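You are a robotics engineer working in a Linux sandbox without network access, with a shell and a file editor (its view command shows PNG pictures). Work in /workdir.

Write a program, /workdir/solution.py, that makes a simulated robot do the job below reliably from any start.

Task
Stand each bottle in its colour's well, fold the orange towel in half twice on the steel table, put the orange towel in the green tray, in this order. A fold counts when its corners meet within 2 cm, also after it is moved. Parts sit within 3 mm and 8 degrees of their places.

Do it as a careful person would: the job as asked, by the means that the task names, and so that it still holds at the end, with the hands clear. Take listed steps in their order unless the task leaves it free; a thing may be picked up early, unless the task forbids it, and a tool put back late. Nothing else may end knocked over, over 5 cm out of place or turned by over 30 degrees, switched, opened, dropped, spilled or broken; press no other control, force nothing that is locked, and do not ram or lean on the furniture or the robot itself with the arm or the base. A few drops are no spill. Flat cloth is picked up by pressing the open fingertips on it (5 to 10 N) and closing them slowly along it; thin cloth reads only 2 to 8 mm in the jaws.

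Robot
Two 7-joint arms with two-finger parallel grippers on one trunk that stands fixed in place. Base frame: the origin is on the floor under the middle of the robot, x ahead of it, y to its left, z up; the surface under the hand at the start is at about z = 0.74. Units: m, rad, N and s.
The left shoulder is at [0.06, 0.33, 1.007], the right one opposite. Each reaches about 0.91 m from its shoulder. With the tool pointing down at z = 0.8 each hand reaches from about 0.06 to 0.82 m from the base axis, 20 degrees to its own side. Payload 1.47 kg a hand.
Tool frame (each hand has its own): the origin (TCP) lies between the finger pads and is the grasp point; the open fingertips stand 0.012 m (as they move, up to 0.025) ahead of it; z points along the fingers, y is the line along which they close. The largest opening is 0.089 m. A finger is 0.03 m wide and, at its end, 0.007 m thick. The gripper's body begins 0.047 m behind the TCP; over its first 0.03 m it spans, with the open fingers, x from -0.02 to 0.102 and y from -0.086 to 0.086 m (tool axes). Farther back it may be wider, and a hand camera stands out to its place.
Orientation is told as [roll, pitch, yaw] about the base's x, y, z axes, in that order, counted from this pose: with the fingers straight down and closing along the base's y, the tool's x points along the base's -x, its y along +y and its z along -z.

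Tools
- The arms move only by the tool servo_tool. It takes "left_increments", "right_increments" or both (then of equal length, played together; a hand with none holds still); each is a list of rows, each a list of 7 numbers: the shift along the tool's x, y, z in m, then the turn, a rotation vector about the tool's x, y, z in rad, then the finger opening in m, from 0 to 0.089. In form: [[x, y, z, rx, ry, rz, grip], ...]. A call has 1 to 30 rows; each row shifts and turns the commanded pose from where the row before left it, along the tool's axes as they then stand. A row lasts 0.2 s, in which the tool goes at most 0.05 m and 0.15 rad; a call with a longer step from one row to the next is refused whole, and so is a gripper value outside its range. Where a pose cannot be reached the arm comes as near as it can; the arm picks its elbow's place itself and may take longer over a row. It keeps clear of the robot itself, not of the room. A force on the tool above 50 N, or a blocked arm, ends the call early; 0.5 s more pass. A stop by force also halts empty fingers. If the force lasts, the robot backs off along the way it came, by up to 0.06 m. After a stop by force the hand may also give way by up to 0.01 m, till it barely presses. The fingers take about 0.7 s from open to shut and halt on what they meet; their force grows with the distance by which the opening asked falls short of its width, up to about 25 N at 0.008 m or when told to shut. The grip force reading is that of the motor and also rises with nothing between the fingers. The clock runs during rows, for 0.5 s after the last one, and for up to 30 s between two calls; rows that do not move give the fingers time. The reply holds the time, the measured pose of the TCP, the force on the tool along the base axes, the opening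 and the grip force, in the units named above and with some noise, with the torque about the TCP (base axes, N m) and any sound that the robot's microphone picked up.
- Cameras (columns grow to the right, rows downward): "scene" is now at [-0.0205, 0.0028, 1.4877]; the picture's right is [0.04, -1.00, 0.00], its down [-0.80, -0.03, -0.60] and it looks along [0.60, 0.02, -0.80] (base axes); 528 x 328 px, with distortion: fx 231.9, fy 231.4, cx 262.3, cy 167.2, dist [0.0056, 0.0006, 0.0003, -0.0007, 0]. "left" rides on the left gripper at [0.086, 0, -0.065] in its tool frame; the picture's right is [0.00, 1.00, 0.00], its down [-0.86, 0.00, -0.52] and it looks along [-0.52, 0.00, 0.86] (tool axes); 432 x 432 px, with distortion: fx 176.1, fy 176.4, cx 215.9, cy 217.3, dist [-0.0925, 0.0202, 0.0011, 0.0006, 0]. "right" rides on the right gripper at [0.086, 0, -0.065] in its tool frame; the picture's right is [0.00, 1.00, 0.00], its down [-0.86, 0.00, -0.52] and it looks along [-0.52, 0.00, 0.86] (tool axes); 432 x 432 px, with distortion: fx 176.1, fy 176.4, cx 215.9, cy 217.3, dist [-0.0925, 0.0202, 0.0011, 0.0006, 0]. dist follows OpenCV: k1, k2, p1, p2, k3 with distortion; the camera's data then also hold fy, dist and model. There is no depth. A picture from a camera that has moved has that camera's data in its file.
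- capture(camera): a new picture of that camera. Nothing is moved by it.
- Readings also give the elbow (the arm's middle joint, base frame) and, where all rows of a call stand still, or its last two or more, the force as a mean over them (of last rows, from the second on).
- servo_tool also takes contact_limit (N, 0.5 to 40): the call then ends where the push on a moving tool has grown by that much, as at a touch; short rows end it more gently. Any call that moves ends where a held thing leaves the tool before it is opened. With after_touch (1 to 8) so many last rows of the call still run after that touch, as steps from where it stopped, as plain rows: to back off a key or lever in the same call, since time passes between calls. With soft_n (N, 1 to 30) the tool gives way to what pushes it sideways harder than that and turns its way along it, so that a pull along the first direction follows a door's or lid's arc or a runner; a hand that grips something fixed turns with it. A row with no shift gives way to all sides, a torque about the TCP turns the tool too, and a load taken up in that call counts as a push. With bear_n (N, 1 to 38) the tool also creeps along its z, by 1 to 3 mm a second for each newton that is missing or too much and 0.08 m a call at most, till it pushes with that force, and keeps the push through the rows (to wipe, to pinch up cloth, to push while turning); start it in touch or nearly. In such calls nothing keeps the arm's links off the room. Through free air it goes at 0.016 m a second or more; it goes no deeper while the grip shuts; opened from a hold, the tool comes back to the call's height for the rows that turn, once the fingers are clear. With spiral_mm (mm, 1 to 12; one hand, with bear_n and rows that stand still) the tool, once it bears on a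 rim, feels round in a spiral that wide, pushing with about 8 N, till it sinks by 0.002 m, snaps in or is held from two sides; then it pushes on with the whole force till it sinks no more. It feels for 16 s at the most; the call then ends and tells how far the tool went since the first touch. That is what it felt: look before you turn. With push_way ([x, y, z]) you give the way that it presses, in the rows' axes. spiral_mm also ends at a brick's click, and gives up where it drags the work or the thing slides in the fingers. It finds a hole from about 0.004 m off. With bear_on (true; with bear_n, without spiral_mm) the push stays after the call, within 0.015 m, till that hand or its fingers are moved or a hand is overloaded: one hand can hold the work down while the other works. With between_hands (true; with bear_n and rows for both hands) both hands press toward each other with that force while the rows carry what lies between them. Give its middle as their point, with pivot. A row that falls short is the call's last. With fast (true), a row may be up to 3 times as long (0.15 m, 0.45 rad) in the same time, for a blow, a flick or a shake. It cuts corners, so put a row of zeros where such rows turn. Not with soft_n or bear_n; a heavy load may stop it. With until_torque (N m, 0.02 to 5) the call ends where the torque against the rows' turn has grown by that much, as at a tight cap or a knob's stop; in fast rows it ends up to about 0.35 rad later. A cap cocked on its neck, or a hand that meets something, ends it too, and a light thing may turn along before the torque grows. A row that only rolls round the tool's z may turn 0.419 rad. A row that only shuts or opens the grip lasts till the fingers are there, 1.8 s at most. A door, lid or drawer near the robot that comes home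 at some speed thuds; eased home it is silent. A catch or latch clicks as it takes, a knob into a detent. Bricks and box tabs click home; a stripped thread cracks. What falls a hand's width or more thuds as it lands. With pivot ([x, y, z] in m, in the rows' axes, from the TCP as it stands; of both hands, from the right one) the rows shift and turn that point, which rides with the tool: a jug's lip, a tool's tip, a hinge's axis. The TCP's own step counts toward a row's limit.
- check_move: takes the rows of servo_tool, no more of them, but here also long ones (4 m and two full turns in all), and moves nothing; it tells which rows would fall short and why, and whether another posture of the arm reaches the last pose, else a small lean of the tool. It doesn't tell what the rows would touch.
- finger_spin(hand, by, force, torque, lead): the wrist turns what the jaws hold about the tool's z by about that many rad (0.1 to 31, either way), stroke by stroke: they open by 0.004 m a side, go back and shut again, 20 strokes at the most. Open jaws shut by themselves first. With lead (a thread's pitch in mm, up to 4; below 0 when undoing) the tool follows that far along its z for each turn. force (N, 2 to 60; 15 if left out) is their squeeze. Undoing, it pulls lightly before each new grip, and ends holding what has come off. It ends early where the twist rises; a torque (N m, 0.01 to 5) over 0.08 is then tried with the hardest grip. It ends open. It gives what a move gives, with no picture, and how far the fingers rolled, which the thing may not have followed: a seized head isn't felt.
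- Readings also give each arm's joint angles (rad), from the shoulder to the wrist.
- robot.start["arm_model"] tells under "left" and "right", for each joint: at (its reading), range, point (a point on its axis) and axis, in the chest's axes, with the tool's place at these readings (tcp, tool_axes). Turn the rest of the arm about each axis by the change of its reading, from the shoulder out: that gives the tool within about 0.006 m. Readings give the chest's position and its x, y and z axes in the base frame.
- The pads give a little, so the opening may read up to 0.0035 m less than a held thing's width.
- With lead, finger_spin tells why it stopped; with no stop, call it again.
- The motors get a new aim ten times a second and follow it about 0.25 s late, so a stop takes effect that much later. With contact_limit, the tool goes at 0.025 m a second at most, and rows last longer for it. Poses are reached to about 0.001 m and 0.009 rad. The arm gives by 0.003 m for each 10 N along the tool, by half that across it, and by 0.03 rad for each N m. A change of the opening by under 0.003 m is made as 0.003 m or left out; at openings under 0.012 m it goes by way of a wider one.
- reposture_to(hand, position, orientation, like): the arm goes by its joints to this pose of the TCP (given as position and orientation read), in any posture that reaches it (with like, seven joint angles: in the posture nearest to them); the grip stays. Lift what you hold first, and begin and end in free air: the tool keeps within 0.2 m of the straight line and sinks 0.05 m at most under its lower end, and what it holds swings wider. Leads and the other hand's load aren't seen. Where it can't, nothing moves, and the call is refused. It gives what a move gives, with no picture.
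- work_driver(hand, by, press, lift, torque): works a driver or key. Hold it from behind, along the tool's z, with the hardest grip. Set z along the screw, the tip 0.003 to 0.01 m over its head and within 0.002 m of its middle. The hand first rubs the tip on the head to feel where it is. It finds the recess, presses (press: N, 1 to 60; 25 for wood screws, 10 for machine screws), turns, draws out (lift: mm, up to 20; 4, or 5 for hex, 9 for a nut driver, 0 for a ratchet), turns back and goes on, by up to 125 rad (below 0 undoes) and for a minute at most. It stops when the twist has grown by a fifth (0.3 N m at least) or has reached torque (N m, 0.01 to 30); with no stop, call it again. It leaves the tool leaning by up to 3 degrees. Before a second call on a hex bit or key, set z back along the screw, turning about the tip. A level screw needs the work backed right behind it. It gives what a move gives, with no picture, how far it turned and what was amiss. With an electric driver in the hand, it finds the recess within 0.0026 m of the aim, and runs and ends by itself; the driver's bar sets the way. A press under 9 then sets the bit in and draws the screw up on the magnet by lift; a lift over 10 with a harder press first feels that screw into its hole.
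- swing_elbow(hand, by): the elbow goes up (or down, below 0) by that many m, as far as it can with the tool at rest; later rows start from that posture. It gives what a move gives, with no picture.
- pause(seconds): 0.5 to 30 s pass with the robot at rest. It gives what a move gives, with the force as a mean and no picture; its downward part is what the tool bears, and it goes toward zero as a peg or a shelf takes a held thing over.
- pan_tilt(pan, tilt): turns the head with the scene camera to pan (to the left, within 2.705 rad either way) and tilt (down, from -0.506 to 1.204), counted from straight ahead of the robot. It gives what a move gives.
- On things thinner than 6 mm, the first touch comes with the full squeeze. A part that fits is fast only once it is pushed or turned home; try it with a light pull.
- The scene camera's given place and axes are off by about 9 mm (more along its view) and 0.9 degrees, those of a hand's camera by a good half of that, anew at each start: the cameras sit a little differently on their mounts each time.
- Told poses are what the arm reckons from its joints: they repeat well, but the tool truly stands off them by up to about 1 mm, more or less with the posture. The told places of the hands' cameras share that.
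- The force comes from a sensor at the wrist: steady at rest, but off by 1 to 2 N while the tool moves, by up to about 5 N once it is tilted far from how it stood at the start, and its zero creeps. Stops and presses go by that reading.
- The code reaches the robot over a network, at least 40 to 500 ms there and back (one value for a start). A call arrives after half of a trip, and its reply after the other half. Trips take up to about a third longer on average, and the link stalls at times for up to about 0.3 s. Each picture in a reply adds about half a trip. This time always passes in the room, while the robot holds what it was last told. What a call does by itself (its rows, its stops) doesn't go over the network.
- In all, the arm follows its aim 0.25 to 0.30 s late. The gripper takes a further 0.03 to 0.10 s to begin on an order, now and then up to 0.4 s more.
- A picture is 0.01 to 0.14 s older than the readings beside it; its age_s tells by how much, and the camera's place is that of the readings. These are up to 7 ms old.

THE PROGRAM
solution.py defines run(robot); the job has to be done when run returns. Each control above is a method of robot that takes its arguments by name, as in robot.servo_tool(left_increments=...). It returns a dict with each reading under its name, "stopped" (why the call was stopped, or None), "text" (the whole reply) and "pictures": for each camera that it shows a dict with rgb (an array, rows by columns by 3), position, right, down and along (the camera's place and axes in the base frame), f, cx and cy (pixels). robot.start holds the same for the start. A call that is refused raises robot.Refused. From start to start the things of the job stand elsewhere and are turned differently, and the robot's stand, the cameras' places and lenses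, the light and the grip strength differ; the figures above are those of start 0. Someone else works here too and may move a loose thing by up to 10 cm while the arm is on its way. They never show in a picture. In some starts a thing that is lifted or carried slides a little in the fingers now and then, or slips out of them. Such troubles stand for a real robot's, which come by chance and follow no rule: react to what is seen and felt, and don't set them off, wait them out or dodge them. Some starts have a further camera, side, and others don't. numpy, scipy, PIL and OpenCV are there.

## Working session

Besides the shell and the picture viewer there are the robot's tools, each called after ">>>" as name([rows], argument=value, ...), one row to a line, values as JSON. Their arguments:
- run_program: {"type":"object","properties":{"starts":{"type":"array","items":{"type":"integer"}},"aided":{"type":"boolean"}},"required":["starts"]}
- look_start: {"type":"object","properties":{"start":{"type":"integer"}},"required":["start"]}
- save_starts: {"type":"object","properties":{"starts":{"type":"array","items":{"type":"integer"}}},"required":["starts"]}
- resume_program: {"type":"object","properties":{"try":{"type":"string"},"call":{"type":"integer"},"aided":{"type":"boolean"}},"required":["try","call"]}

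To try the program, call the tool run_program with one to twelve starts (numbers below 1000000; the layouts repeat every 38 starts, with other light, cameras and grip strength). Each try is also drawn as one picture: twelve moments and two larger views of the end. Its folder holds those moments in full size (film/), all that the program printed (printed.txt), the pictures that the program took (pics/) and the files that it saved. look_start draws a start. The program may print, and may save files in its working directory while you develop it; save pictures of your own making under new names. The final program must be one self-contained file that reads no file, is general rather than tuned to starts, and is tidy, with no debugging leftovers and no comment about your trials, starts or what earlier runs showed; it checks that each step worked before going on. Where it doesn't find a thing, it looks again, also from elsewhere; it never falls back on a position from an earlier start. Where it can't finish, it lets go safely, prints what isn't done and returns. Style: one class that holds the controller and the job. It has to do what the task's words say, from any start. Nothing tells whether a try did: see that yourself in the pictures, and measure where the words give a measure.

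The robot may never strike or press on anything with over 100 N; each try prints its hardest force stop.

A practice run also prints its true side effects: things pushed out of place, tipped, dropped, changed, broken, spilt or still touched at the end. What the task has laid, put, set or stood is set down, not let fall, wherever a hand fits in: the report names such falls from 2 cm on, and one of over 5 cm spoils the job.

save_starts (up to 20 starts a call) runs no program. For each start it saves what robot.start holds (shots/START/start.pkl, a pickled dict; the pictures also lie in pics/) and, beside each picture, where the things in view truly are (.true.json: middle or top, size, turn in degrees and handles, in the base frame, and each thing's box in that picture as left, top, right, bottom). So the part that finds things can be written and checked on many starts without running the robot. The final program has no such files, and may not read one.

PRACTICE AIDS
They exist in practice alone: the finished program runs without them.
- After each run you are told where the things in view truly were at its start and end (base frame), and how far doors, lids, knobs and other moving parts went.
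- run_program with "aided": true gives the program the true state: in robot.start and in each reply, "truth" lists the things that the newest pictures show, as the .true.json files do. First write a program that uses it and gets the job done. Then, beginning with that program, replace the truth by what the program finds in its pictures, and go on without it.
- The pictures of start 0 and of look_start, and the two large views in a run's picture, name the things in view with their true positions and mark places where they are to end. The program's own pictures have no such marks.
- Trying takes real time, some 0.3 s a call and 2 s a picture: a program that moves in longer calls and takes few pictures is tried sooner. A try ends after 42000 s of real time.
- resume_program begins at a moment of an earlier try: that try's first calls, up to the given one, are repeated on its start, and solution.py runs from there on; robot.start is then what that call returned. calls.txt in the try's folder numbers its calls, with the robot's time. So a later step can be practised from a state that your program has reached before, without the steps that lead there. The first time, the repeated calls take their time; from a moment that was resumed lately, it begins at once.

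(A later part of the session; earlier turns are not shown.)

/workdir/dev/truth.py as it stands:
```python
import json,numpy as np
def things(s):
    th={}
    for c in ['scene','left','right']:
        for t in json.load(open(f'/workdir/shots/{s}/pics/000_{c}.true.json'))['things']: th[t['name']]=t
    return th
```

```bash
cd /workdir/dev; for a in "6 drop=1,4 yaw=1" "21 slide=1,3 move=3" "12 drop=2,5 yaw=-2.5 miss=1,5"; do echo "== $a"; python3 mock.py $a; grep '^##' /tmp/mock/log.txt | grep -v 'under\|held\|RES\|peek\|edge' | cut -c1-130 | grep -v "^## \(towel\|flip\|rack\|stroke\)"; grep EXC /tmp/mock/log.txt; done
```

```text
== 6 drop=1,4 yaw=1
seated [1, 0, 1, 1, 0, 1, 1] t=711
## pink left 0.7083901999385585 [0.67 0.23 0.74] [0.653  0.436  0.7927] (array([0.653, 0.436, 0.74 ]), array([0., 0., 1.]))
## blue left 0.742992831110821 None [0.485  0.2487 0.797 ] (array([0.485 , 0.2487, 0.74  ]), array([0., 0., 1.]))
## white left 0.6165584782779421 [0.47 0.21 0.74] [0.5072 0.5085 0.799 ] (array([0.5072, 0.5085, 0.74  ]), array([0., 0., 1.]))
## white right 0.6324770977719514 None [0.47  0.21  0.799] (array([0.47, 0.21, 0.74]), array([0., 0., 1.]))
## white left 0.7170910314172602 [0.47 0.21 0.74] [0.479  0.2751 0.7704] (array([0.4505, 0.2315, 0.7575]), array([0.5469, 0.8372, 
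## white left 0.7170910314172602 [0.47 0.21 0.74] [0.479  0.2751 0.7704] (array([0.4505, 0.2315, 0.7575]), array([0.5469, 0.8372, 
## white left 0.7170910314172602 [0.47 0.21 0.74] [0.479  0.2751 0.7704] (array([0.4505, 0.2315, 0.7575]), array([0.5469, 0.8372, 
## purple right 0.6143975500778321 None [0.5952 0.2217 0.809 ] (array([0.5952, 0.2217, 0.74  ]), array([0., 0., 1.]))
## red left 0.5780940655255725 None [0.7352 0.216  0.814 ] (array([0.7352, 0.216 , 0.74  ]), array([0., 0., 1.]))
## yellow left 0.27897691587961443 [0.47 0.35 0.74] [0.6672 0.5207 0.804 ] (array([0.6672, 0.5207, 0.74  ]), array([0., 0., 1.]))
## pink left 1.4136751770677907 [0.53 0.21 0.74] [0.6526 0.4916 0.7696] (array([0.6303, 0.456 , 0.755 ]), array([0.53 , 0.848, 0. 
## pink right 0.7958572877381465 None [0.53   0.21   0.7973] (array([0.53, 0.21, 0.74]), array([0., 0., 1.]))
## yellow left 0.2808925781486532 [0.53 0.33 0.74] [0.47  0.35  0.804] (array([0.47, 0.35, 0.74]), array([0., 0., 1.]))
## yellow left 0.27280642091432816 [0.47 0.35 0.74] [0.53  0.33  0.804] (array([0.53, 0.33, 0.74]), array([0., 0., 1.]))
## yellow left 0.2808925781486532 [0.53 0.33 0.74] [0.47  0.35  0.804] (array([0.47, 0.35, 0.74]), array([0., 0., 1.]))
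## yellow left 0.27280642091432816 [0.47 0.35 0.74] [0.53  0.33  0.804] (array([0.53, 0.33, 0.74]), array([0., 0., 1.]))
## green left 0.8064812205000893 None [0.642 0.351 0.819] (array([0.642, 0.351, 0.74 ]), array([0., 0., 1.]))
## yellow left 0.2808925781486532 [0.53 0.33 0.74] [0.47  0.35  0.804] (array([0.47, 0.35, 0.74]), array([0., 0., 1.]))
## yellow left 0.27280642091432816 [0.47 0.35 0.74] [0.53  0.33  0.804] (array([0.53, 0.33, 0.74]), array([0., 0., 1.]))
## bottles False
## fold True
## tray [ 0.717  -0.4189  0.74  ] (array([ 0.7172, -0.4183,  0.74  ]), array([0.2829, 0.2238]), np.False_)
## tray True
## wall 66
== 21 slide=1,3 move=3
seated [1, 1, 1, 1, 1, 1, 1] t=523
## pink left 0.6098071733236089 None [0.584  0.5183 0.7973] (array([0.584 , 0.5183, 0.74  ]), array([0., 0., 1.]))
## pink left 0.6122941642784833 None [0.554  0.548  0.7973] (array([0.554, 0.548, 0.74 ]), array([0., 0., 1.]))
## pink left 0.6713536156425091 None [0.47   0.39   0.7973] (array([0.47, 0.39, 0.74]), array([0., 0., 1.]))
## pink left 0.6713536156425091 None [0.47   0.39   0.7973] (array([0.47, 0.39, 0.74]), array([0., 0., 1.]))
## blue left 0.5745035355753908 None [0.684  0.3313 0.7967] (array([0.684 , 0.3313, 0.74  ]), array([0., 0., 1.]))
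## white left 0.6872967061046171 None [0.5265 0.424  0.799 ] (array([0.5265, 0.424 , 0.74  ]), array([0., 0., 1.]))
## yellow left 0.39048364922751694 None [0.452  0.3188 0.804 ] (array([0.452 , 0.3188, 0.74  ]), array([0., 0., 1.]))
## purple left 0.6204876034022941 None [0.5132 0.3528 0.809 ] (array([0.5132, 0.3528, 0.74  ]), array([0., 0., 1.]))
## red left 0.32441744679995876 None [0.3757 0.3    0.814 ] (array([0.3757, 0.3   , 0.74  ]), array([0., 0., 1.]))
## green left 0.12560761570525886 None [0.5862 0.414  0.819 ] (array([0.5862, 0.414 , 0.74  ]), array([0., 0., 1.]))
## bottles True
## fold True
## tray [ 0.4992 -0.3069  0.74  ] (array([ 0.4991, -0.3064,  0.74  ]), array([0.2831, 0.2234]), np.False_)
## tray True
## wall 33
== 12 drop=2,5 yaw=-2.5 miss=1,5
seated [1, 1, 0, 1, 1, 1, 1] t=659
## pink left 0.857354419947721 [0.45 0.18 0.74] [0.617  0.423  0.7927] (array([0.617, 0.423, 0.74 ]), array([0., 0., 1.]))
## pink right 0.6915364992764711 None [0.45   0.18   0.7973] (array([0.45, 0.18, 0.74]), array([0., 0., 1.]))
## pink right 0.6291463842135399 [ 0.47 -0.34  0.74] [0.395  0.1741 0.7687] (array([0.4286, 0.1993, 0.755 ]), array([-0.7999, -0.6
## pink right 0.6013235076637861 None [ 0.47   -0.34    0.7973] (array([ 0.47, -0.34,  0.74]), array([0., 0., 1.]))
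## blue right 0.6277552143404054 None [0.5687 0.1842 0.7967] (array([0.5687, 0.1842, 0.74  ]), array([0., 0., 1.]))
## white right 0.6255505073414376 None [0.7035 0.153  0.799 ] (array([0.7035, 0.153 , 0.74  ]), array([0., 0., 1.]))
## yellow left 0.7411191418839882 None [0.5177 0.2837 0.804 ] (array([0.5177, 0.2837, 0.74  ]), array([0., 0., 1.]))
## purple left 0.5826564432884914 [0.61 0.16 0.74] [0.725 0.323 0.809] (array([0.725, 0.323, 0.74 ]), array([0., 0., 1.]))
## purple right 0.927385662898035 None [0.61  0.16  0.809] (array([0.61, 0.16, 0.74]), array([0., 0., 1.]))
## red left 0.6686037573892549 None [0.6852 0.427  0.814 ] (array([0.6852, 0.427 , 0.74  ]), array([0., 0., 1.]))
## green right 0.6616370630406142 None [0.4907 0.136  0.819 ] (array([0.4907, 0.136 , 0.74  ]), array([0., 0., 1.]))
## blue right 0.6158738919332489 [ 0.47 -0.34  0.74] [0.5102 0.1752 0.7683] (array([0.5479, 0.2032, 0.76  ]), array([-0.8029, -0.5
## blue right 0.2807817711224326 [ 0.53 -0.34  0.74] [ 0.47  -0.34   0.794] (array([ 0.47, -0.34,  0.74]), array([0., 0., 1.]))
## blue right 0.2719574543452024 [ 0.47 -0.34  0.74] [ 0.53  -0.34   0.794] (array([ 0.53, -0.34,  0.74]), array([0., 0., 1.]))
## blue right 0.2807817711224326 [ 0.53 -0.34  0.74] [ 0.47  -0.34   0.794] (array([ 0.47, -0.34,  0.74]), array([0., 0., 1.]))
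## blue right 0.2719574543452024 [ 0.47 -0.34  0.74] [ 0.53  -0.34   0.794] (array([ 0.53, -0.34,  0.74]), array([0., 0., 1.]))
## blue right 0.2807817711224326 [ 0.53 -0.34  0.74] [ 0.47  -0.34   0.794] (array([ 0.47, -0.34,  0.74]), array([0., 0., 1.]))
## bottles False
## fold True
## tray [ 0.7031 -0.513   0.74  ] (array([ 0.7032, -0.5125,  0.74  ]), array([0.283 , 0.2236]), np.False_)
## tray True
## wall 47
```

>>> run_program(starts=[806,823,799,830,804,810,827,819,801,811,824,831], aided=true)

```text
start 806: the program ran to its end; ended at 769 s after 418 calls; force stops 0; side effects: none; picture: runs/020_start806/film.png
truly, at the start (base frame, m): red care bottle middle [0.402, 0.22, 0.784], turned -123.0 degrees; yellow care bottle middle [0.582, 0.204, 0.779], turned 113.0 degrees; blue care bottle middle [0.432, 0.465, 0.774], turned -141.0 degrees; green care bottle middle [0.557, 0.276, 0.787], turned -109.0 degrees; white care bottle middle [0.354, 0.308, 0.777], turned 119.0 degrees; purple care bottle middle [0.603, 0.325, 0.782], turned 81.0 degrees; pink care bottle middle [0.532, 0.42, 0.772], turned -179.0 degrees; orange towel middle [0.548, -0.03, 0.747], its own corners [[0.419, -0.255, 0.741], [0.688, -0.236, 0.771], [0.673, 0.18, 0.76], [0.397, 0.166, 0.741]], 100% lying open; steel table top [0.69, -0.05, 0.74], turned -90.0 degrees; tray top [0.511, -0.453, 0.744], turned -86.0 degrees; green tray middle [0.511, -0.453, 0.755], turned -86.0 degrees
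truly, at the end (base frame, m): red care bottle middle [0.689, 0.114, 0.789], turned 162.0 degrees; yellow care bottle middle [0.689, 0.06, 0.784], turned 38.0 degrees; blue care bottle middle [0.69, 0.005, 0.779], turned -156.0 degrees; green care bottle middle [0.688, -0.05, 0.792], turned 176.0 degrees; white care bottle middle [0.69, -0.105, 0.782], turned 133.0 degrees; purple care bottle middle [0.69, -0.16, 0.787], turned 66.0 degrees; pink care bottle middle [0.689, -0.216, 0.777], turned 106.0 degrees; orange towel middle [0.517, -0.452, 0.749], its own corners [[0.615, -0.503, 0.763], [0.613, -0.506, 0.757], [0.63, -0.505, 0.749], [0.622, -0.516, 0.745]], 28% lying open; steel table top [0.69, -0.05, 0.74], turned -90.0 degrees; tray top [0.511, -0.453, 0.744], turned -86.0 degrees; green tray middle [0.511, -0.453, 0.755], turned -86.0 degrees

start 823: the program ran to its end; ended at 725 s after 417 calls; force stops 0; side effects: none; picture: runs/020_start823/film.png
truly, at the start (base frame, m): red care bottle middle [0.368, 0.322, 0.784], turned 62.0 degrees; yellow care bottle middle [0.626, 0.263, 0.779], turned -13.0 degrees; blue care bottle middle [0.695, 0.391, 0.774], turned -13.0 degrees; green care bottle middle [0.449, 0.344, 0.787], turned -101.0 degrees; white care bottle middle [0.616, 0.383, 0.777], turned -74.0 degrees; purple care bottle middle [0.524, 0.527, 0.782], turned 140.0 degrees; pink care bottle middle [0.508, 0.418, 0.772], turned -157.0 degrees; orange towel middle [0.552, -0.007, 0.747], its own corners [[0.4, -0.217, 0.741], [0.674, -0.221, 0.763], [0.69, 0.193, 0.773], [0.422, 0.204, 0.741]], 99% lying open; steel table top [0.69, 0.0, 0.74], turned -90.0 degrees; tray top [0.517, -0.367, 0.744], turned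 -101.0 degrees; green tray middle [0.517, -0.367, 0.755], turned -101.0 degrees
truly, at the end (base frame, m): red care bottle middle [0.69, 0.165, 0.789], turned -29.0 degrees; yellow care bottle middle [0.69, 0.11, 0.784], turned -102.0 degrees; blue care bottle middle [0.69, 0.055, 0.779], turned 137.0 degrees; green care bottle middle [0.689, 0.0, 0.792], turned -176.0 degrees; white care bottle middle [0.689, -0.056, 0.782], turned -79.0 degrees; purple care bottle middle [0.69, -0.11, 0.787], turned 35.0 degrees; pink care bottle middle [0.688, -0.166, 0.777], turned -167.0 degrees; orange towel middle [0.541, -0.367, 0.751], its own corners [[0.617, -0.447, 0.766], [0.619, -0.445, 0.758], [0.634, -0.445, 0.745], [0.618, -0.456, 0.745]], 27% lying open; steel table top [0.69, 0.0, 0.74], turned -90.0 degrees; tray top [0.517, -0.367, 0.744], turned -101.0 degrees; green tray middle [0.517, -0.367, 0.755], turned -101.0 degrees

start 799: the program ran to its end; ended at 1044 s after 555 calls; force stops 0; side effects: none; picture: runs/020_start799/film.png
truly, at the start (base frame, m): red care bottle middle [0.506, 0.213, 0.784], turned -108.0 degrees; yellow care bottle middle [0.39, 0.247, 0.779], turned 179.0 degrees; blue care bottle middle [0.655, 0.364, 0.774], turned 48.0 degrees; green care bottle middle [0.507, 0.336, 0.787], turned -103.0 degrees; white care bottle middle [0.66, 0.244, 0.777], turned 155.0 degrees; purple care bottle middle [0.505, 0.413, 0.782], turned 170.0 degrees; pink care bottle middle [0.487, 0.523, 0.772], turned -61.0 degrees; orange towel middle [0.527, -0.058, 0.742], its own corners [[0.384, -0.275, 0.741], [0.661, -0.269, 0.752], [0.652, 0.148, 0.766], [0.386, 0.146, 0.741]], 97% lying open; steel table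 top [0.69, -0.05, 0.74], turned -90.0 degrees; tray top [0.636, -0.463, 0.744], turned -74.0 degrees; leaflet middle [0.847, -0.048, 0.873], turned -84.0 degrees
truly, at the end (base frame, m): red care bottle middle [0.408, 0.082, 0.756], turned -48.0 degrees; yellow care bottle middle [0.69, 0.06, 0.784], turned 29.0 degrees; blue care bottle middle [0.69, 0.005, 0.779], turned 60.0 degrees; green care bottle middle [0.689, -0.05, 0.792], turned -178.0 degrees; white care bottle middle [0.69, -0.105, 0.782], turned 170.0 degrees; purple care bottle middle [0.689, -0.16, 0.787], turned 95.0 degrees; pink care bottle middle [0.69, -0.215, 0.777], turned -150.0 degrees; orange towel middle [0.418, -0.197, 0.752], its own corners [[0.448, -0.361, 0.741], [0.461, -0.345, 0.741], [0.482, -0.016, 0.741], [0.416, -0.186, 0.761]], 37% lying open; steel table top [0.69, -0.05, 0.74], turned -90.0 degrees; tray top [0.636, -0.463, 0.744], turned -74.0 degrees; green tray middle [0.636, -0.463, 0.755], turned -74.0 degrees

start 830: the program ran to its end; ended at 865 s after 424 calls; force stops 0; side effects: none; picture: runs/020_start830/film.png
truly, at the start (base frame, m): red care bottle middle [0.621, 0.149, 0.784], turned -108.0 degrees; yellow care bottle middle [0.589, 0.342, 0.779], turned -18.0 degrees; blue care bottle middle [0.468, 0.249, 0.774], turned -76.0 degrees; green care bottle middle [0.693, 0.236, 0.787], turned -121.0 degrees; white care bottle middle [0.455, 0.186, 0.777], turned -173.0 degrees; purple care bottle middle [0.678, 0.146, 0.782], turned 152.0 degrees; pink care bottle middle [0.565, 0.149, 0.772], turned -123.0 degrees; orange towel middle [0.616, -0.107, 0.741], its own corners [[0.47, -0.322, 0.741], [0.75, -0.322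, 0.741], [0.752, 0.096, 0.757], [0.477, 0.1, 0.741]], 100% lying open; steel table top [0.79, -0.1, 0.74], turned -90.0 degrees; tray top [0.602, -0.476, 0.744], turned -105.0 degrees; green tray middle [0.602, -0.476, 0.755], turned -105.0 degrees
truly, at the end (base frame, m): red care bottle middle [0.789, 0.064, 0.789], turned -153.0 degrees; yellow care bottle middle [0.789, 0.009, 0.784], turned -18.0 degrees; blue care bottle middle [0.789, -0.046, 0.779], turned -136.0 degrees; green care bottle middle [0.789, -0.101, 0.792], turned -91.0 degrees; white care bottle middle [0.79, -0.156, 0.782], turned 127.0 degrees; purple care bottle middle [0.79, -0.21, 0.787], turned -148.0 degrees; pink care bottle middle [0.789, -0.266, 0.777], turned -137.0 degrees; orange towel middle [0.604, -0.484, 0.751], its own corners [[0.684, -0.567, 0.758], [0.684, -0.567, 0.755], [0.7, -0.556, 0.745], [0.687, -0.558, 0.745]], 26% lying open; steel table top [0.79, -0.1, 0.74], turned -90.0 degrees; tray top [0.602, -0.476, 0.744], turned -105.0 degrees; green tray middle [0.602, -0.476, 0.755], turned -105.0 degrees

start 804: the program ran to its end; ended at 758 s after 454 calls; force stops 0; side effects: none; picture: runs/020_start804/film.png
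truly, at the start (base frame, m): red care bottle middle [0.736, 0.215, 0.784], turned 164.0 degrees; yellow care bottle middle [0.667, 0.52, 0.779], turned 61.0 degrees; blue care bottle middle [0.485, 0.249, 0.774], turned -16.0 degrees; green care bottle middle [0.642, 0.351, 0.787], turned -125.0 degrees; white care bottle middle [0.507, 0.508, 0.777], turned -140.0 degrees; purple care bottle middle [0.595, 0.222, 0.782], turned 112.0 degrees; pink care bottle middle [0.653, 0.436, 0.772], turned -61.0 degrees; orange towel middle [0.574, -0.036, 0.741], its own corners [[0.435, -0.257, 0.741], [0.715, -0.247, 0.741], [0.706, 0.175, 0.741], [0.426, 0.166, 0.741]], 100% lying open; steel table top [0.79, -0.05, 0.74], turned -90.0 degrees; tray top [0.715, -0.421, 0.744], turned -92.0 degrees
truly, at the end (base frame, m): red care bottle middle [0.79, 0.115, 0.789], turned 119.0 degrees; yellow care bottle middle [0.789, 0.059, 0.784], turned -13.0 degrees; blue care bottle middle [0.789, 0.004, 0.779], turned -18.0 degrees; green care bottle middle [0.789, -0.051, 0.792], turned -140.0 degrees; white care bottle middle [0.789, -0.105, 0.782], turned 131.0 degrees; purple care bottle middle [0.79, -0.16, 0.787], turned 142.0 degrees; pink care bottle middle [0.79, -0.215, 0.777], turned -79.0 degrees; orange towel middle [0.717, -0.417, 0.755], its own corners [[0.816, -0.491, 0.748], [0.814, -0.487, 0.745], [0.813, -0.45, 0.745], [0.667, -0.412, 0.753]], 24% lying open; steel table top [0.79, -0.05, 0.74], turned -90.0 degrees; tray top [0.715, -0.421, 0.744], turned -92.0 degrees; green tray middle [0.715, -0.421, 0.755], turned -92.0 degrees

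start 810: the program ran to its end; ended at 647 s after 397 calls; force stops 0; side effects: none; picture: runs/020_start810/film.png
truly, at the start (base frame, m): red care bottle middle [0.685, 0.428, 0.784], turned 37.0 degrees; yellow care bottle middle [0.518, 0.284, 0.779], turned -59.0 degrees; blue care bottle middle [0.569, 0.184, 0.774], turned -49.0 degrees; green care bottle middle [0.491, 0.136, 0.787], turned -87.0 degrees; white care bottle middle [0.703, 0.153, 0.777], turned -38.0 degrees; purple care bottle middle [0.724, 0.323, 0.782], turned 52.0 degrees; pink care bottle middle [0.617, 0.424, 0.772], turned -78.0 degrees; orange towel middle [0.602, -0.084, 0.741], its own corners [[0.438, -0.285, 0.741], [0.717, -0.309, 0.741], [0.759, 0.109, 0.741], [0.483, 0.125, 0.741]], 100% lying open; steel table top [0.79, -0.1, 0.74], turned -90.0 degrees; tray top [0.701, -0.514, 0.744], turned -105.0 degrees
truly, at the end (base frame, m): red care bottle middle [0.79, 0.066, 0.789], turned -38.0 degrees; yellow care bottle middle [0.79, 0.01, 0.784], turned -74.0 degrees; blue care bottle middle [0.789, -0.044, 0.779], turned -94.0 degrees; green care bottle middle [0.789, -0.1, 0.792], turned -58.0 degrees; white care bottle middle [0.789, -0.154, 0.782], turned -65.0 degrees; purple care bottle middle [0.79, -0.21, 0.787], turned 82.0 degrees; pink care bottle middle [0.79, -0.264, 0.777], turned 112.0 degrees; orange towel middle [0.642, -0.419, 0.759], its own corners [[0.773, -0.616, 0.745], [0.651, -0.496, 0.745], [0.571, -0.231, 0.741], [0.624, -0.365, 0.75]], 42% lying open; steel table top [0.79, -0.1, 0.74], turned -90.0 degrees; tray top [0.701, -0.514, 0.744], turned -105.0 degrees; green tray middle [0.701, -0.514, 0.755], turned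 -105.0 degrees

start 827: the program ran to its end; ended at 808 s after 477 calls; force stops 0; side effects: none; picture: runs/020_start827/film.png
truly, at the start (base frame, m): red care bottle middle [0.475, 0.532, 0.784], turned 165.0 degrees; yellow care bottle middle [0.738, 0.503, 0.779], turned 30.0 degrees; blue care bottle middle [0.748, 0.315, 0.774], turned -22.0 degrees; green care bottle middle [0.584, 0.364, 0.787], turned -121.0 degrees; white care bottle middle [0.534, 0.321, 0.777], turned 80.0 degrees; purple care bottle middle [0.679, 0.477, 0.782], turned 134.0 degrees; pink care bottle middle [0.667, 0.422, 0.772], turned -9.0 degrees; orange towel middle [0.608, 0.049, 0.741], its own corners [[0.467, -0.169, 0.741], [0.747, -0.163, 0.741], [0.745, 0.257, 0.741], [0.465, 0.253, 0.741]], 100% lying open; steel table top [0.79, 0.05, 0.74], turned -90.0 degrees; tray top [0.718, -0.352, 0.744], turned -74.0 degrees
truly, at the end (base frame, m): red care bottle middle [0.789, 0.214, 0.789], turned 76.0 degrees; yellow care bottle middle [0.79, 0.16, 0.784], turned -59.0 degrees; blue care bottle middle [0.789, 0.104, 0.779], turned -22.0 degrees; green care bottle middle [0.789, 0.049, 0.792], turned -121.0 degrees; white care bottle middle [0.789, -0.006, 0.782], turned 51.0 degrees; purple care bottle middle [0.79, -0.06, 0.787], turned 59.0 degrees; pink care bottle middle [0.79, -0.115, 0.777], turned -129.0 degrees; orange towel middle [0.729, -0.334, 0.755], its own corners [[0.836, -0.333, 0.745], [0.675, -0.402, 0.746], [0.781, -0.392, 0.749], [0.86, -0.353, 0.745]], 26% lying open; steel table top [0.79, 0.05, 0.74], turned -90.0 degrees; tray top [0.718, -0.352, 0.744], turned -74.0 degrees; green tray middle [0.718, -0.352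, 0.755], turned -74.0 degrees

start 819: the program ran to its end; ended at 742 s after 397 calls; force stops 0; side effects: none; picture: runs/020_start819/film.png
truly, at the start (base frame, m): red care bottle middle [0.376, 0.3, 0.784], turned 96.0 degrees; yellow care bottle middle [0.452, 0.319, 0.779], turned -176.0 degrees; blue care bottle middle [0.684, 0.331, 0.774], turned -141.0 degrees; green care bottle middle [0.586, 0.414, 0.787], turned -68.0 degrees; white care bottle middle [0.526, 0.424, 0.777], turned 71.0 degrees; purple care bottle middle [0.513, 0.353, 0.782], turned 37.0 degrees; pink care bottle middle [0.584, 0.518, 0.772], turned -38.0 degrees; orange towel middle [0.461, 0.063, 0.741], its own corners [[0.312, -0.151, 0.741], [0.592, -0.154, 0.741], [0.603, 0.268, 0.741], [0.323, 0.271, 0.741]], 100% lying open; steel table top [0.69, 0.05, 0.74], turned -90.0 degrees; tray top [0.497, -0.309, 0.744], turned -103.0 degrees
truly, at the end (base frame, m): red care bottle middle [0.69, 0.215, 0.789], turned 5.0 degrees; yellow care bottle middle [0.69, 0.16, 0.784], turned 94.0 degrees; blue care bottle middle [0.689, 0.105, 0.779], turned -140.0 degrees; green care bottle middle [0.689, 0.051, 0.792], turned -173.0 degrees; white care bottle middle [0.689, -0.005, 0.782], turned 117.0 degrees; purple care bottle middle [0.689, -0.061, 0.787], turned -38.0 degrees; pink care bottle middle [0.688, -0.116, 0.777], turned -53.0 degrees; orange towel middle [0.526, -0.317, 0.751], its own corners [[0.613, -0.389, 0.783], [0.605, -0.393, 0.76], [0.606, -0.401, 0.745], [0.579, -0.328, 0.745]], 26% lying open; steel table top [0.69, 0.05, 0.74], turned -90.0 degrees; tray top [0.499, -0.309, 0.744], turned -103.0 degrees; green tray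 middle [0.499, -0.309, 0.755], turned -103.0 degrees

start 801: the program ran to its end; ended at 706 s after 396 calls; force stops 0; side effects: none; picture: runs/020_start801/film.png
truly, at the start (base frame, m): red care bottle middle [0.512, 0.425, 0.784], turned -14.0 degrees; yellow care bottle middle [0.681, 0.417, 0.779], turned -127.0 degrees; blue care bottle middle [0.614, 0.488, 0.774], turned 90.0 degrees; green care bottle middle [0.412, 0.203, 0.787], turned -91.0 degrees; white care bottle middle [0.505, 0.518, 0.777], turned -42.0 degrees; purple care bottle middle [0.527, 0.277, 0.782], turned 106.0 degrees; pink care bottle middle [0.378, 0.285, 0.772], turned -103.0 degrees; orange towel middle [0.508, -0.056, 0.741], its own corners [[0.366, -0.274, 0.741], [0.647, -0.268, 0.741], [0.645, 0.152, 0.741], [0.365, 0.149, 0.741]], 100% lying open; steel table top [0.69, -0.05, 0.74], turned -90.0 degrees; tray top [0.596, -0.48, 0.744], turned -111.0 degrees
truly, at the end (base frame, m): red care bottle middle [0.688, 0.115, 0.789], turned -156.0 degrees; yellow care bottle middle [0.689, 0.06, 0.784], turned 128.0 degrees; blue care bottle middle [0.689, 0.004, 0.779], turned 75.0 degrees; green care bottle middle [0.69, -0.05, 0.792], turned -63.0 degrees; white care bottle middle [0.688, -0.105, 0.782], turned -57.0 degrees; purple care bottle middle [0.69, -0.16, 0.787], turned 137.0 degrees; pink care bottle middle [0.69, -0.215, 0.777], turned -135.0 degrees; orange towel middle [0.557, -0.398, 0.758], its own corners [[0.66, -0.568, 0.745], [0.636, -0.568, 0.745], [0.572, -0.292, 0.746], [0.558, -0.31, 0.784]], 32% lying open; steel table top [0.69, -0.05, 0.74], turned -90.0 degrees; tray top [0.596, -0.48, 0.744], turned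 -111.0 degrees; green tray middle [0.596, -0.48, 0.755], turned -111.0 degrees

start 811: the program ran to its end; ended at 744 s after 398 calls; force stops 0; side effects: none; picture: runs/020_start811/film.png
truly, at the start (base frame, m): red care bottle middle [0.433, 0.162, 0.784], turned 64.0 degrees; yellow care bottle middle [0.461, 0.454, 0.779], turned -171.0 degrees; blue care bottle middle [0.372, 0.216, 0.774], turned -18.0 degrees; green care bottle middle [0.445, 0.222, 0.787], turned -111.0 degrees; white care bottle middle [0.607, 0.224, 0.777], turned -98.0 degrees; purple care bottle middle [0.585, 0.346, 0.782], turned -28.0 degrees; pink care bottle middle [0.545, 0.15, 0.772], turned 120.0 degrees; orange towel middle [0.481, -0.107, 0.741], its own corners [[0.339, -0.325, 0.741], [0.619, -0.32, 0.741], [0.616, 0.103, 0.741], [0.336, 0.097, 0.741]], 100% lying open; steel table top [0.69, -0.1, 0.74], turned -90.0 degrees; tray top [0.585, -0.432, 0.744], turned -89.0 degrees; green tray middle [0.585, -0.432, 0.755], turned -89.0 degrees; leaflet middle [0.878, -0.186, 0.873], turned -91.0 degrees
truly, at the end (base frame, m): red care bottle middle [0.689, 0.065, 0.789], turned 34.0 degrees; yellow care bottle middle [0.69, 0.01, 0.784], turned 99.0 degrees; blue care bottle middle [0.689, -0.046, 0.779], turned -19.0 degrees; green care bottle middle [0.689, -0.1, 0.792], turned -81.0 degrees; white care bottle middle [0.69, -0.155, 0.782], turned -143.0 degrees; purple care bottle middle [0.69, -0.21, 0.787], turned 3.0 degrees; pink care bottle middle [0.69, -0.265, 0.777], turned 76.0 degrees; orange towel middle [0.42, 0.107, 0.747], its own corners [[0.477, 0.205, 0.764], [0.479, 0.204, 0.752], [0.468, 0.213, 0.742],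 [0.472, 0.211, 0.741]], 25% lying open; steel table top [0.69, -0.1, 0.74], turned -90.0 degrees; tray top [0.585, -0.432, 0.744], turned -89.0 degrees; green tray middle [0.585, -0.432, 0.755], turned -89.0 degrees

start 824: the program ran to its end; ended at 732 s after 418 calls; force stops 0; side effects: none; picture: runs/020_start824/film.png
truly, at the start (base frame, m): red care bottle middle [0.458, 0.295, 0.784], turned 163.0 degrees; yellow care bottle middle [0.585, 0.534, 0.779], turned -148.0 degrees; blue care bottle middle [0.517, 0.569, 0.774], turned 146.0 degrees; green care bottle middle [0.533, 0.361, 0.787], turned -69.0 degrees; white care bottle middle [0.729, 0.356, 0.777], turned -35.0 degrees; purple care bottle middle [0.488, 0.465, 0.782], turned 38.0 degrees; pink care bottle middle [0.608, 0.367, 0.772], turned 27.0 degrees; orange towel middle [0.532, 0.063, 0.741], its own corners [[0.385, -0.152, 0.741], [0.665, -0.153, 0.741], [0.673, 0.269, 0.741], [0.393, 0.271, 0.741]], 100% lying open; steel table top [0.74, 0.05, 0.74], turned -90.0 degrees; tray top [0.583, -0.292, 0.744], turned -94.0 degrees; green tray middle [0.583, -0.292, 0.755], turned -94.0 degrees
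truly, at the end (base frame, m): red care bottle middle [0.739, 0.215, 0.789], turned 72.0 degrees; yellow care bottle middle [0.739, 0.159, 0.784], turned 122.0 degrees; blue care bottle middle [0.739, 0.106, 0.779], turned 98.0 degrees; green care bottle middle [0.739, 0.05, 0.792], turned -129.0 degrees; white care bottle middle [0.74, -0.005, 0.782], turned -36.0 degrees; purple care bottle middle [0.739, -0.061, 0.787], turned -37.0 degrees; pink care bottle middle [0.74, -0.115, 0.777], turned 104.0 degrees; orange towel middle [0.473, 0.27, 0.749], its own corners [[0.527, 0.407, 0.741], [0.538, 0.39, 0.742], [0.499, 0.36, 0.742], [0.517, 0.196, 0.742]], 27% lying open; steel table top [0.74, 0.05, 0.74], turned -90.0 degrees; tray top [0.583, -0.292, 0.744], turned -94.0 degrees; green tray middle [0.583, -0.292, 0.755], turned -94.0 degrees

start 831: the program ran to its end; ended at 710 s after 427 calls; force stops 0; side effects: fc towel on the floor; picture: runs/020_start831/film.png
truly, at the start (base frame, m): red care bottle middle [0.771, 0.224, 0.784], turned -145.0 degrees; yellow care bottle middle [0.53, 0.43, 0.779], turned -147.0 degrees; blue care bottle middle [0.525, 0.299, 0.774], turned -179.0 degrees; green care bottle middle [0.612, 0.303, 0.787], turned -122.0 degrees; white care bottle middle [0.665, 0.457, 0.777], turned 24.0 degrees; purple care bottle middle [0.612, 0.245, 0.782], turned 113.0 degrees; pink care bottle middle [0.438, 0.144, 0.773], turned 98.0 degrees; orange towel middle [0.522, -0.073, 0.741], its own corners [[0.376, -0.289, 0.741], [0.656, -0.289, 0.741], [0.662, 0.133, 0.741], [0.383, 0.133, 0.741]], 100% lying open; steel table top [0.74, -0.1, 0.74], turned -90.0 degrees; tray top [0.676, -0.49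, 0.744], turned -105.0 degrees
truly, at the end (base frame, m): red care bottle middle [0.739, 0.064, 0.789], turned 140.0 degrees; yellow care bottle middle [0.739, 0.009, 0.784], turned 15.0 degrees; blue care bottle middle [0.739, -0.045, 0.779], turned -169.0 degrees; green care bottle middle [0.739, -0.101, 0.792], turned -178.0 degrees; white care bottle middle [0.74, -0.156, 0.782], turned -21.0 degrees; purple care bottle middle [0.738, -0.21, 0.787], turned 124.0 degrees; pink care bottle middle [0.755, -0.265, 0.802], turned 52.0 degrees; orange towel middle [0.41, 0.552, 0.018], its own corners [[0.51, 0.524, 0.001], [0.528, 0.485, 0.001], [0.374, 0.491, 0.001], [0.373, 0.647, 0.007]], 20% lying open; steel table top [0.74, -0.1, 0.74], turned -90.0 degrees; tray top [0.676, -0.49, 0.744], turned -105.0 degrees
```

```bash
cd /workdir; for d in $(ls -d runs/020_*); do echo "== ${d: -3}"; grep '^## \(RES\|EXC\|peek\|fold\|bottles\|wall\)\|held thing\|left the tool' $d/log.txt | sed 's/^## //; s/ p\[.*\] *stopped/ stopped/' | cut -c1-110 | tr '\n' ';' | sed 's/\.0\b//g; s/RES //g; s/, /,/g'; echo; grep -m1 -A0 'T towel' <(sed -n '/flip end/,$p' $d/log.txt); done
```

```text
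== 799
116 229 take_bottle<rack_the_bottles l  stopped in row 6 (left hand): the held thing left the tool; the comman;213 398 travel<carry_bottle l rep stopped (left hand): the held thing left the tool; the commanded pose is now;382 706 travel<carry_bottle l rep stopped (left hand): the held thing left the tool; the commanded pose is now;bottles False;fold False;peek 0;cycle0 kind 0 pic 147 dmax 319 along [-162,-145,156] z [-17,-17,-17];stroke kind 0 pic 148 dmax 346 along [-175,-159,170] z [-20,-20,-20];tray kind 3 pic 166 dmax 346 along [-18,-1,111] z [-20,-20,-20];wall 4769;
== 801
173 302 travel<carry_bottle l rep stopped (left hand): the held thing left the tool; the commanded pose is now;bottles True;peek 0;fold True;peek 0.007805764;cycle0 kind 0 pic 93 dmax 166 along [165,162,40] z [-21,-21,-16];stroke kind 0 pic 94 dmax 171 along [170,164,41] z [-19,-19,-18];peek 0;cycle1 kind 1 pic 98 dmax 153 along [153,134,38] z [-16,-16,-16];stroke kind 1 pic 99 dmax 159 along [159,140,28] z [-12,-12,-12];peek 0;cycle2 kind 2 pic 103 dmax 131 along [130,121,36] z [-14,-14,-14];stroke kind 2 pic 104 dmax 137 along [137,123,35] z [-14,-14,-14];peek 0;tray kind 3 pic 110 dmax 289 along [187,165,7] z [-39,-39,-38];wall 4230;
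   T towel [[0.467,0.134,0.746],[0.473,0.137,0.741],[0.474,0.115,0.743],[0.474,0.109,0.741]] dmax 28
== 804
bottles True;peek 0;fold True;peek 0;cycle0 kind 0 pic 98 dmax 29 along [-8,-4,5] z [26,20,2];stroke kind 0 pic 99 dmax 28 along [-9,-6,5] z [25,21,0];peek 0.24432886;cycle1 kind 1 pic 103 dmax 162 along [153,153,152] z [4,-4,-8];stroke kind 1 pic 104 dmax 157 along [157,157,128] z [6,-1,-3];peek 0;cycle2 kind 2 pic 108 dmax 162 along [147,148,141] z [-5,-5,-5];stroke kind 2 pic 109 dmax 163 along [159,160,140] z [-5,-5,-5];peek 0;peek 0;tray kind 3 pic 118 dmax 168 along [152,149,147] z [-5,-8,-8];wall 4684;
   T towel [[0.565,0.187,0.747],[0.572,0.191,0.745],[0.575,0.197,0.743],[0.574,0.191,0.741]] dmax 14
== 806
bottles True;peek 0;fold True;peek 0;cycle0 kind 0 pic 98 dmax 19 along [-7,-9,4] z [14,11,1];stroke kind 0 pic 99 dmax 15 along [-4,-7,4] z [6,6,1];peek 0;cycle1 kind 1 pic 103 dmax 20 along [-1,-4,5] z [17,12,0];stroke kind 1 pic 104 dmax 17 along [-1,-4,5] z [14,12,0];peek 0;cycle2 kind 2 pic 108 dmax 16 along [-1,-3,7] z [12,10,0];stroke kind 2 pic 109 dmax 15 along [1,-4,7] z [13,7,0];peek 0;tray kind 3 pic 117 dmax 23 along [-6,-8,9] z [18,12,4];wall 4410;
   T towel [[0.459,0.097,0.746],[0.465,0.101,0.745],[0.473,0.107,0.743],[0.473,0.101,0.741]] dmax 17
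== 810
bottles True;peek 0;fold True;peek 0.18416288;cycle0 kind 0 pic 92 dmax 169 along [164,167,128] z [-4,-6,-6];stroke kind 0 pic 93 dmax 169 along [164,167,128] z [-4,-6,-6];peek 0;cycle1 kind 1 pic 97 dmax 168 along [164,166,136] z [-2,-2,-2];stroke kind 1 pic 98 dmax 168 along [166,167,136] z [-2,-2,-2];peek 0;cycle2 kind 2 pic 102 dmax 176 along [175,175,139] z [-3,-3,-3];stroke kind 2 pic 103 dmax 183 along [183,178,139] z [-3,-3,-3];peek 0;tray kind 3 pic 109 dmax 434 along [209,60,-86] z [-5,-5,-9];wall 3770;
   T towel [[0.574,0.091,0.743],[0.577,0.094,0.741],[0.57,0.065,0.742],[0.567,0.06,0.741]] dmax 35
== 811
bottles True;peek 0;fold True;peek 0;cycle0 kind 0 pic 93 dmax 23 along [-5,-5,5] z [20,16,0];stroke kind 0 pic 94 dmax 22 along [-5,-4,6] z [19,14,0];peek 0.008245061;cycle1 kind 1 pic 98 dmax 37 along [-17,-10,1] z [33,17,6];stroke kind 1 pic 99 dmax 25 along [-6,-7,2] z [23,11,1];tray kind 3 pic 115 dmax 25 along [5,7,-4] z [23,11,1];wall 3771;
   T towel [[0.462,0.108,0.747],[0.468,0.111,0.745],[0.471,0.117,0.743],[0.471,0.112,0.741]] dmax 13
== 819
bottles True;peek 0;fold True;peek 0;cycle0 kind 2 pic 83 dmax 24 along [-12,-9,4] z [17,13,1];stroke kind 2 pic 84 dmax 17 along [-6,-7,4] z [8,7,2];peek 0;cycle1 kind 3 pic 88 dmax 22 along [-10,-9,-1] z [15,13,2];stroke kind 3 pic 89 dmax 22 along [-5,-10,0] z [15,10,2];peek 0;cycle2 kind 0 pic 93 dmax 32 along [-6,-3,5] z [26,15,1];stroke kind 0 pic 94 dmax 34 along [-5,-3,4] z [28,11,1];peek 0;peek 0.108788244;tray kind 1 pic 103 dmax 79 along [47,40,43] z [38,15,0];wall 4827;
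   T towel [[0.459,0.257,0.746],[0.466,0.261,0.744],[0.473,0.268,0.743],[0.471,0.262,0.741]] dmax 18
== 823
104 179 take_bottle<rack_the_bottles l  stopped in row 6 (left hand): the held thing left the tool; the comman;bottles True;peek 0;fold True;peek 0;cycle0 kind 0 pic 92 dmax 15 along [-5,-5,4] z [6,4,1];peek 0;cycle1 kind 1 pic 96 dmax 21 along [-6,-8,3] z [21,16,5];stroke kind 1 pic 97 dmax 21 along [-6,-8,3] z [21,16,5];peek 0;cycle2 kind 2 pic 101 dmax 26 along [-6,-3,11] z [20,14,0];stroke kind 2 pic 102 dmax 25 along [-1,-4,9] z [20,13,0];peek 0;peek 0;tray kind 3 pic 113 dmax 27 along [-3,-1,14] z [21,13,0];wall 4773;
   T towel [[0.463,0.209,0.746],[0.468,0.212,0.744],[0.473,0.218,0.743],[0.474,0.212,0.741]] dmax 13
== 824
bottles True;peek 0;fold True;peek 6.633686e-06;cycle0 kind 0 pic 89 dmax 34 along [26,25,4] z [6,0,1];stroke kind 0 pic 90 dmax 35 along [31,24,3] z [1,0,1];peek 0.23196748;cycle1 kind 1 pic 94 dmax 203 along [202,196,172] z [-1,-1,5];stroke kind 1 pic 95 dmax 212 along [212,196,172] z [-1,-1,3];peek 0;cycle2 kind 2 pic 99 dmax 200 along [200,193,164] z [-1,-1,0];stroke kind 2 pic 100 dmax 211 along [211,194,164] z [-1,0,0];tray kind 3 pic 114 dmax 211 along [-6,7,-30] z [-1,0,0];wall 3955;
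   T towel [[0.511,0.302,0.745],[0.519,0.306,0.741],[0.52,0.281,0.742],[0.521,0.275,0.741]] dmax 31
== 827
bottles True;peek 0;fold True;peek 0;cycle0 kind 3 pic 105 dmax 15 along [-5,-5,2] z [15,10,1];peek 0;cycle1 kind 0 pic 109 dmax 7 along [-1,-2,3] z [5,3,1];peek 0;cycle2 kind 4 pic 113 dmax 109 along [-108,-93,-92] z [-14,-9,3];stroke kind 4 pic 114 dmax 106 along [-106,-92,-89] z [-12,-11,-4];peek 0;peek 0.25925925;tray kind 2 pic 125 dmax 191 along [-18,-191,-87] z [0,1,4];wall 4733;
   T towel [[0.565,0.193,0.746],[0.569,0.196,0.744],[0.572,0.205,0.743],[0.572,0.199,0.741]] dmax 14
== 830
bottles True;peek 0;fold True;peek 0;cycle0 kind 0 pic 89 dmax 20 along [-9,-9,2] z [17,14,1];stroke kind 0 pic 90 dmax 17 along [-7,-8,3] z [14,11,1];peek 0;cycle1 kind 1 pic 94 dmax 20 along [-8,-7,1] z [19,12,2];stroke kind 1 pic 95 dmax 18 along [-8,-7,1] z [16,10,1];peek 0;cycle2 kind 2 pic 99 dmax 18 along [-10,-10,3] z [10,8,0];stroke kind 2 pic 100 dmax 15 along [-7,-9,4] z [6,3,1];peek 0;peek 0;tray kind 3 pic 109 dmax 23 along [-1,-1,12] z [13,10,0];wall 5144;
   T towel [[0.567,0.193,0.746],[0.572,0.196,0.744],[0.574,0.202,0.743],[0.573,0.197,0.741]] dmax 11
== 831
125 198 travel<carry_bottle l rep stopped (left hand): the held thing left the tool; the commanded pose is now;bottles True;peek 0;fold True;peek 0.112721175;cycle0 kind 2 pic 98 dmax 189 along [183,177,154] z [3,1,-1];stroke kind 2 pic 99 dmax 199 along [197,181,157] z [3,-1,-1];peek 0;cycle1 kind 3 pic 103 dmax 172 along [170,169,163] z [27,0,-1];stroke kind 3 pic 104 dmax 173 along [171,171,165] z [28,0,-1];peek 0.087354414;cycle2 kind 0 pic 108 dmax 187 along [185,165,34] z [-1,-1,15];stroke kind 0 pic 109 dmax 191 along [191,177,43] z [-1,-1,12];peek 0;EXC Traceback (most recent call last):   File "solution.py",line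 1421,in run     try: job.work()          ~~;wall 4128;
   T towel [[0.517,0.116,0.744],[0.521,0.12,0.741],[0.522,0.097,0.742],[0.521,0.091,0.741]] dmax 28
```

```bash
cd /workdir; for s in 801 824 806; do echo "== $s"; awk '/## towel/{n++} n==2' runs/020_start$s/log.txt | grep -v "park\|look_from\|travel" | cut -c1-150 | sed 's/ M\[[^]]*\]//; s/ q\[.*//'; done
```

```text
== 801
## towel [ 0.4088 -0.0757  0.74  ] [0.1392 0.4227] 0.9915673113760034
266 473 settle_over<second_fold l  p[0.4163, -0.2687, 0.8641] F[0.0, -0.2, 0.6] w0.0501 g0
267 pic87 left settle_over<second_fold
268 476 pinch<second_fold l  p[0.4147, -0.2714, 0.7673] F[0.1, -0.4, 0.6] w0.0501 g0
269 477 pinch<second_fold l {'bear_n': 10} p[0.4156, -0.2732, 0.765] F[-0.5, 1.2, 9.7] w0.0507 g2
270 481 pinch<second_fold l {'bear_n': 10} p[0.4163, -0.2735, 0.7676] F[0.0, 1.2, 9.8] w0.0073 g13
271 482 lifts_whole<second_fold l  p[0.4136, -0.2045, 0.836] F[-0.1, -0.4, 0.2] w0.0067 g13
272 pic88 left lifts_whole<second_fold
   T towel [[0.465,-0.212,0.806],[0.465,-0.224,0.816],[0.474,0.111,0.743],[0.474,0.105,0.741]] dmax 342
## peek 0.0
273 486 second_fold<fold_the_towel l  p[0.4172, -0.0455, 0.9119] F[0.2, -0.7, 0.9] w0.0067 g13
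274 pic89 left second_fold<fold_the_towel
   T towel [[0.468,-0.054,0.882],[0.468,-0.066,0.892],[0.474,0.111,0.743],[0.474,0.105,0.741]] dmax 231
## flip end [0.4185 0.1356 0.74  ] None
275 489 second_fold<fold_the_towel l  p[0.4176, 0.1023, 0.7819] F[0.7, -0.4, 0.1] w0.0064 g12
276 490 second_fold<fold_the_towel l  p[0.4179, 0.1022, 0.7829] F[0.6, -0.2, 0.7] w0.0277 g0
277 492 second_fold<fold_the_towel l  p[0.4182, 0.1191, 0.9001] F[0.3, -0.2, 0.3] w0.0277 g0
   T towel [[0.467,0.134,0.746],[0.473,0.137,0.741],[0.474,0.115,0.743],[0.474,0.109,0.741]] dmax 28
== 824
## towel [0.454  0.0879 0.74  ] [0.1393 0.424 ] 0.9950811461147779
251 424 settle_over<second_fold l  p[0.4599, -0.1077, 0.8647] F[0.2, -0.4, 0.0] w0.0499 g0
252 pic83 left settle_over<second_fold
253 427 pinch<second_fold l  p[0.4603, -0.1072, 0.7667] F[-0.1, -0.4, -0.2] w0.0499 g0
254 428 pinch<second_fold l {'bear_n': 10} p[0.4612, -0.1078, 0.764] F[-1.3, 1.1, 10.3] w0.0512 g2
255 436 pinch<second_fold l {'bear_n': 10} p[0.4625, -0.1084, 0.7668] F[0.1, 1.0, 9.8] w0.0080 g14
256 438 lifts_whole<second_fold l  p[0.4576, -0.0414, 0.8369] F[0.0, -0.2, -0.1] w0.0064 g9
257 pic84 left lifts_whole<second_fold
   T towel [[0.51,-0.05,0.809],[0.51,-0.062,0.818],[0.52,0.272,0.743],[0.52,0.266,0.741]] dmax 342
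## peek 0.0
258 441 second_fold<fold_the_towel l  p[0.4629, 0.1173, 0.9111] F[0.0, -0.3, -0.3] w0.0064 g10
259 pic85 left second_fold<fold_the_towel
   T towel [[0.514,0.107,0.883],[0.515,0.097,0.891],[0.52,0.272,0.743],[0.52,0.266,0.741]] dmax 229
## flip end [0.4643 0.2998 0.74  ] None
260 445 second_fold<fold_the_towel l  p[0.4645, 0.267, 0.7822] F[-0.2, -0.2, 0.3] w0.0061 g9
261 446 second_fold<fold_the_towel l  p[0.4643, 0.2668, 0.782] F[0.2, -0.3, 0.4] w0.0282 g0
262 448 second_fold<fold_the_towel l  p[0.465, 0.2826, 0.9008] F[0.5, 0.1, -0.2] w0.0282 g0
   T towel [[0.511,0.302,0.745],[0.519,0.306,0.741],[0.52,0.281,0.742],[0.521,0.275,0.741]] dmax 31
== 806
## towel [ 0.4064 -0.0852  0.74  ] [0.1394 0.4213] 0.9940131168131292
288 528 settle_over<second_fold l  p[0.4131, -0.279, 0.864] F[0.7, -0.4, 0.4] w0.0495 g0
289 pic92 left settle_over<second_fold
290 530 pinch<second_fold l  p[0.411, -0.2797, 0.7681] F[0.9, -0.2, 0.3] w0.0502 g0
291 532 pinch<second_fold l {'bear_n': 10} p[0.4116, -0.2801, 0.7639] F[0.2, 0.8, 9.1] w0.0508 g2
292 540 pinch<second_fold l {'bear_n': 10} p[0.4119, -0.2809, 0.7666] F[1.4, -1.1, 8.9] w0.0076 g9
293 542 lifts_whole<second_fold l  p[0.4094, -0.2143, 0.8365] F[0.6, -0.3, -0.1] w0.0076 g8
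294 pic93 left lifts_whole<second_fold
   T towel [[0.462,-0.223,0.808],[0.462,-0.234,0.816],[0.472,0.104,0.743],[0.472,0.097,0.741]] dmax 345
## peek 0.0
295 545 second_fold<fold_the_towel l  p[0.4159, -0.0556, 0.9105] F[0.8, -0.5, 0.3] w0.0076 g9
296 pic94 left second_fold<fold_the_towel
   T towel [[0.469,-0.063,0.882],[0.468,-0.076,0.891],[0.472,0.104,0.743],[0.472,0.097,0.741]] dmax 233
## flip end [0.4167 0.1254 0.74  ] [0.4118 0.1027 0.74  ]
297 548 second_fold<fold_the_towel l  p[0.4111, 0.0617, 0.7833] F[0.8, -0.5, 0.6] w0.0073 g8
298 550 second_fold<fold_the_towel l  p[0.4113, 0.062, 0.7832] F[0.8, -0.4, 0.4] w0.0281 g0
299 552 second_fold<fold_the_towel l  p[0.4117, 0.0777, 0.8996] F[0.9, -0.8, 1.0] w0.0281 g0
   T towel [[0.459,0.097,0.746],[0.465,0.101,0.745],[0.473,0.107,0.743],[0.473,0.101,0.741]] dmax 17
```

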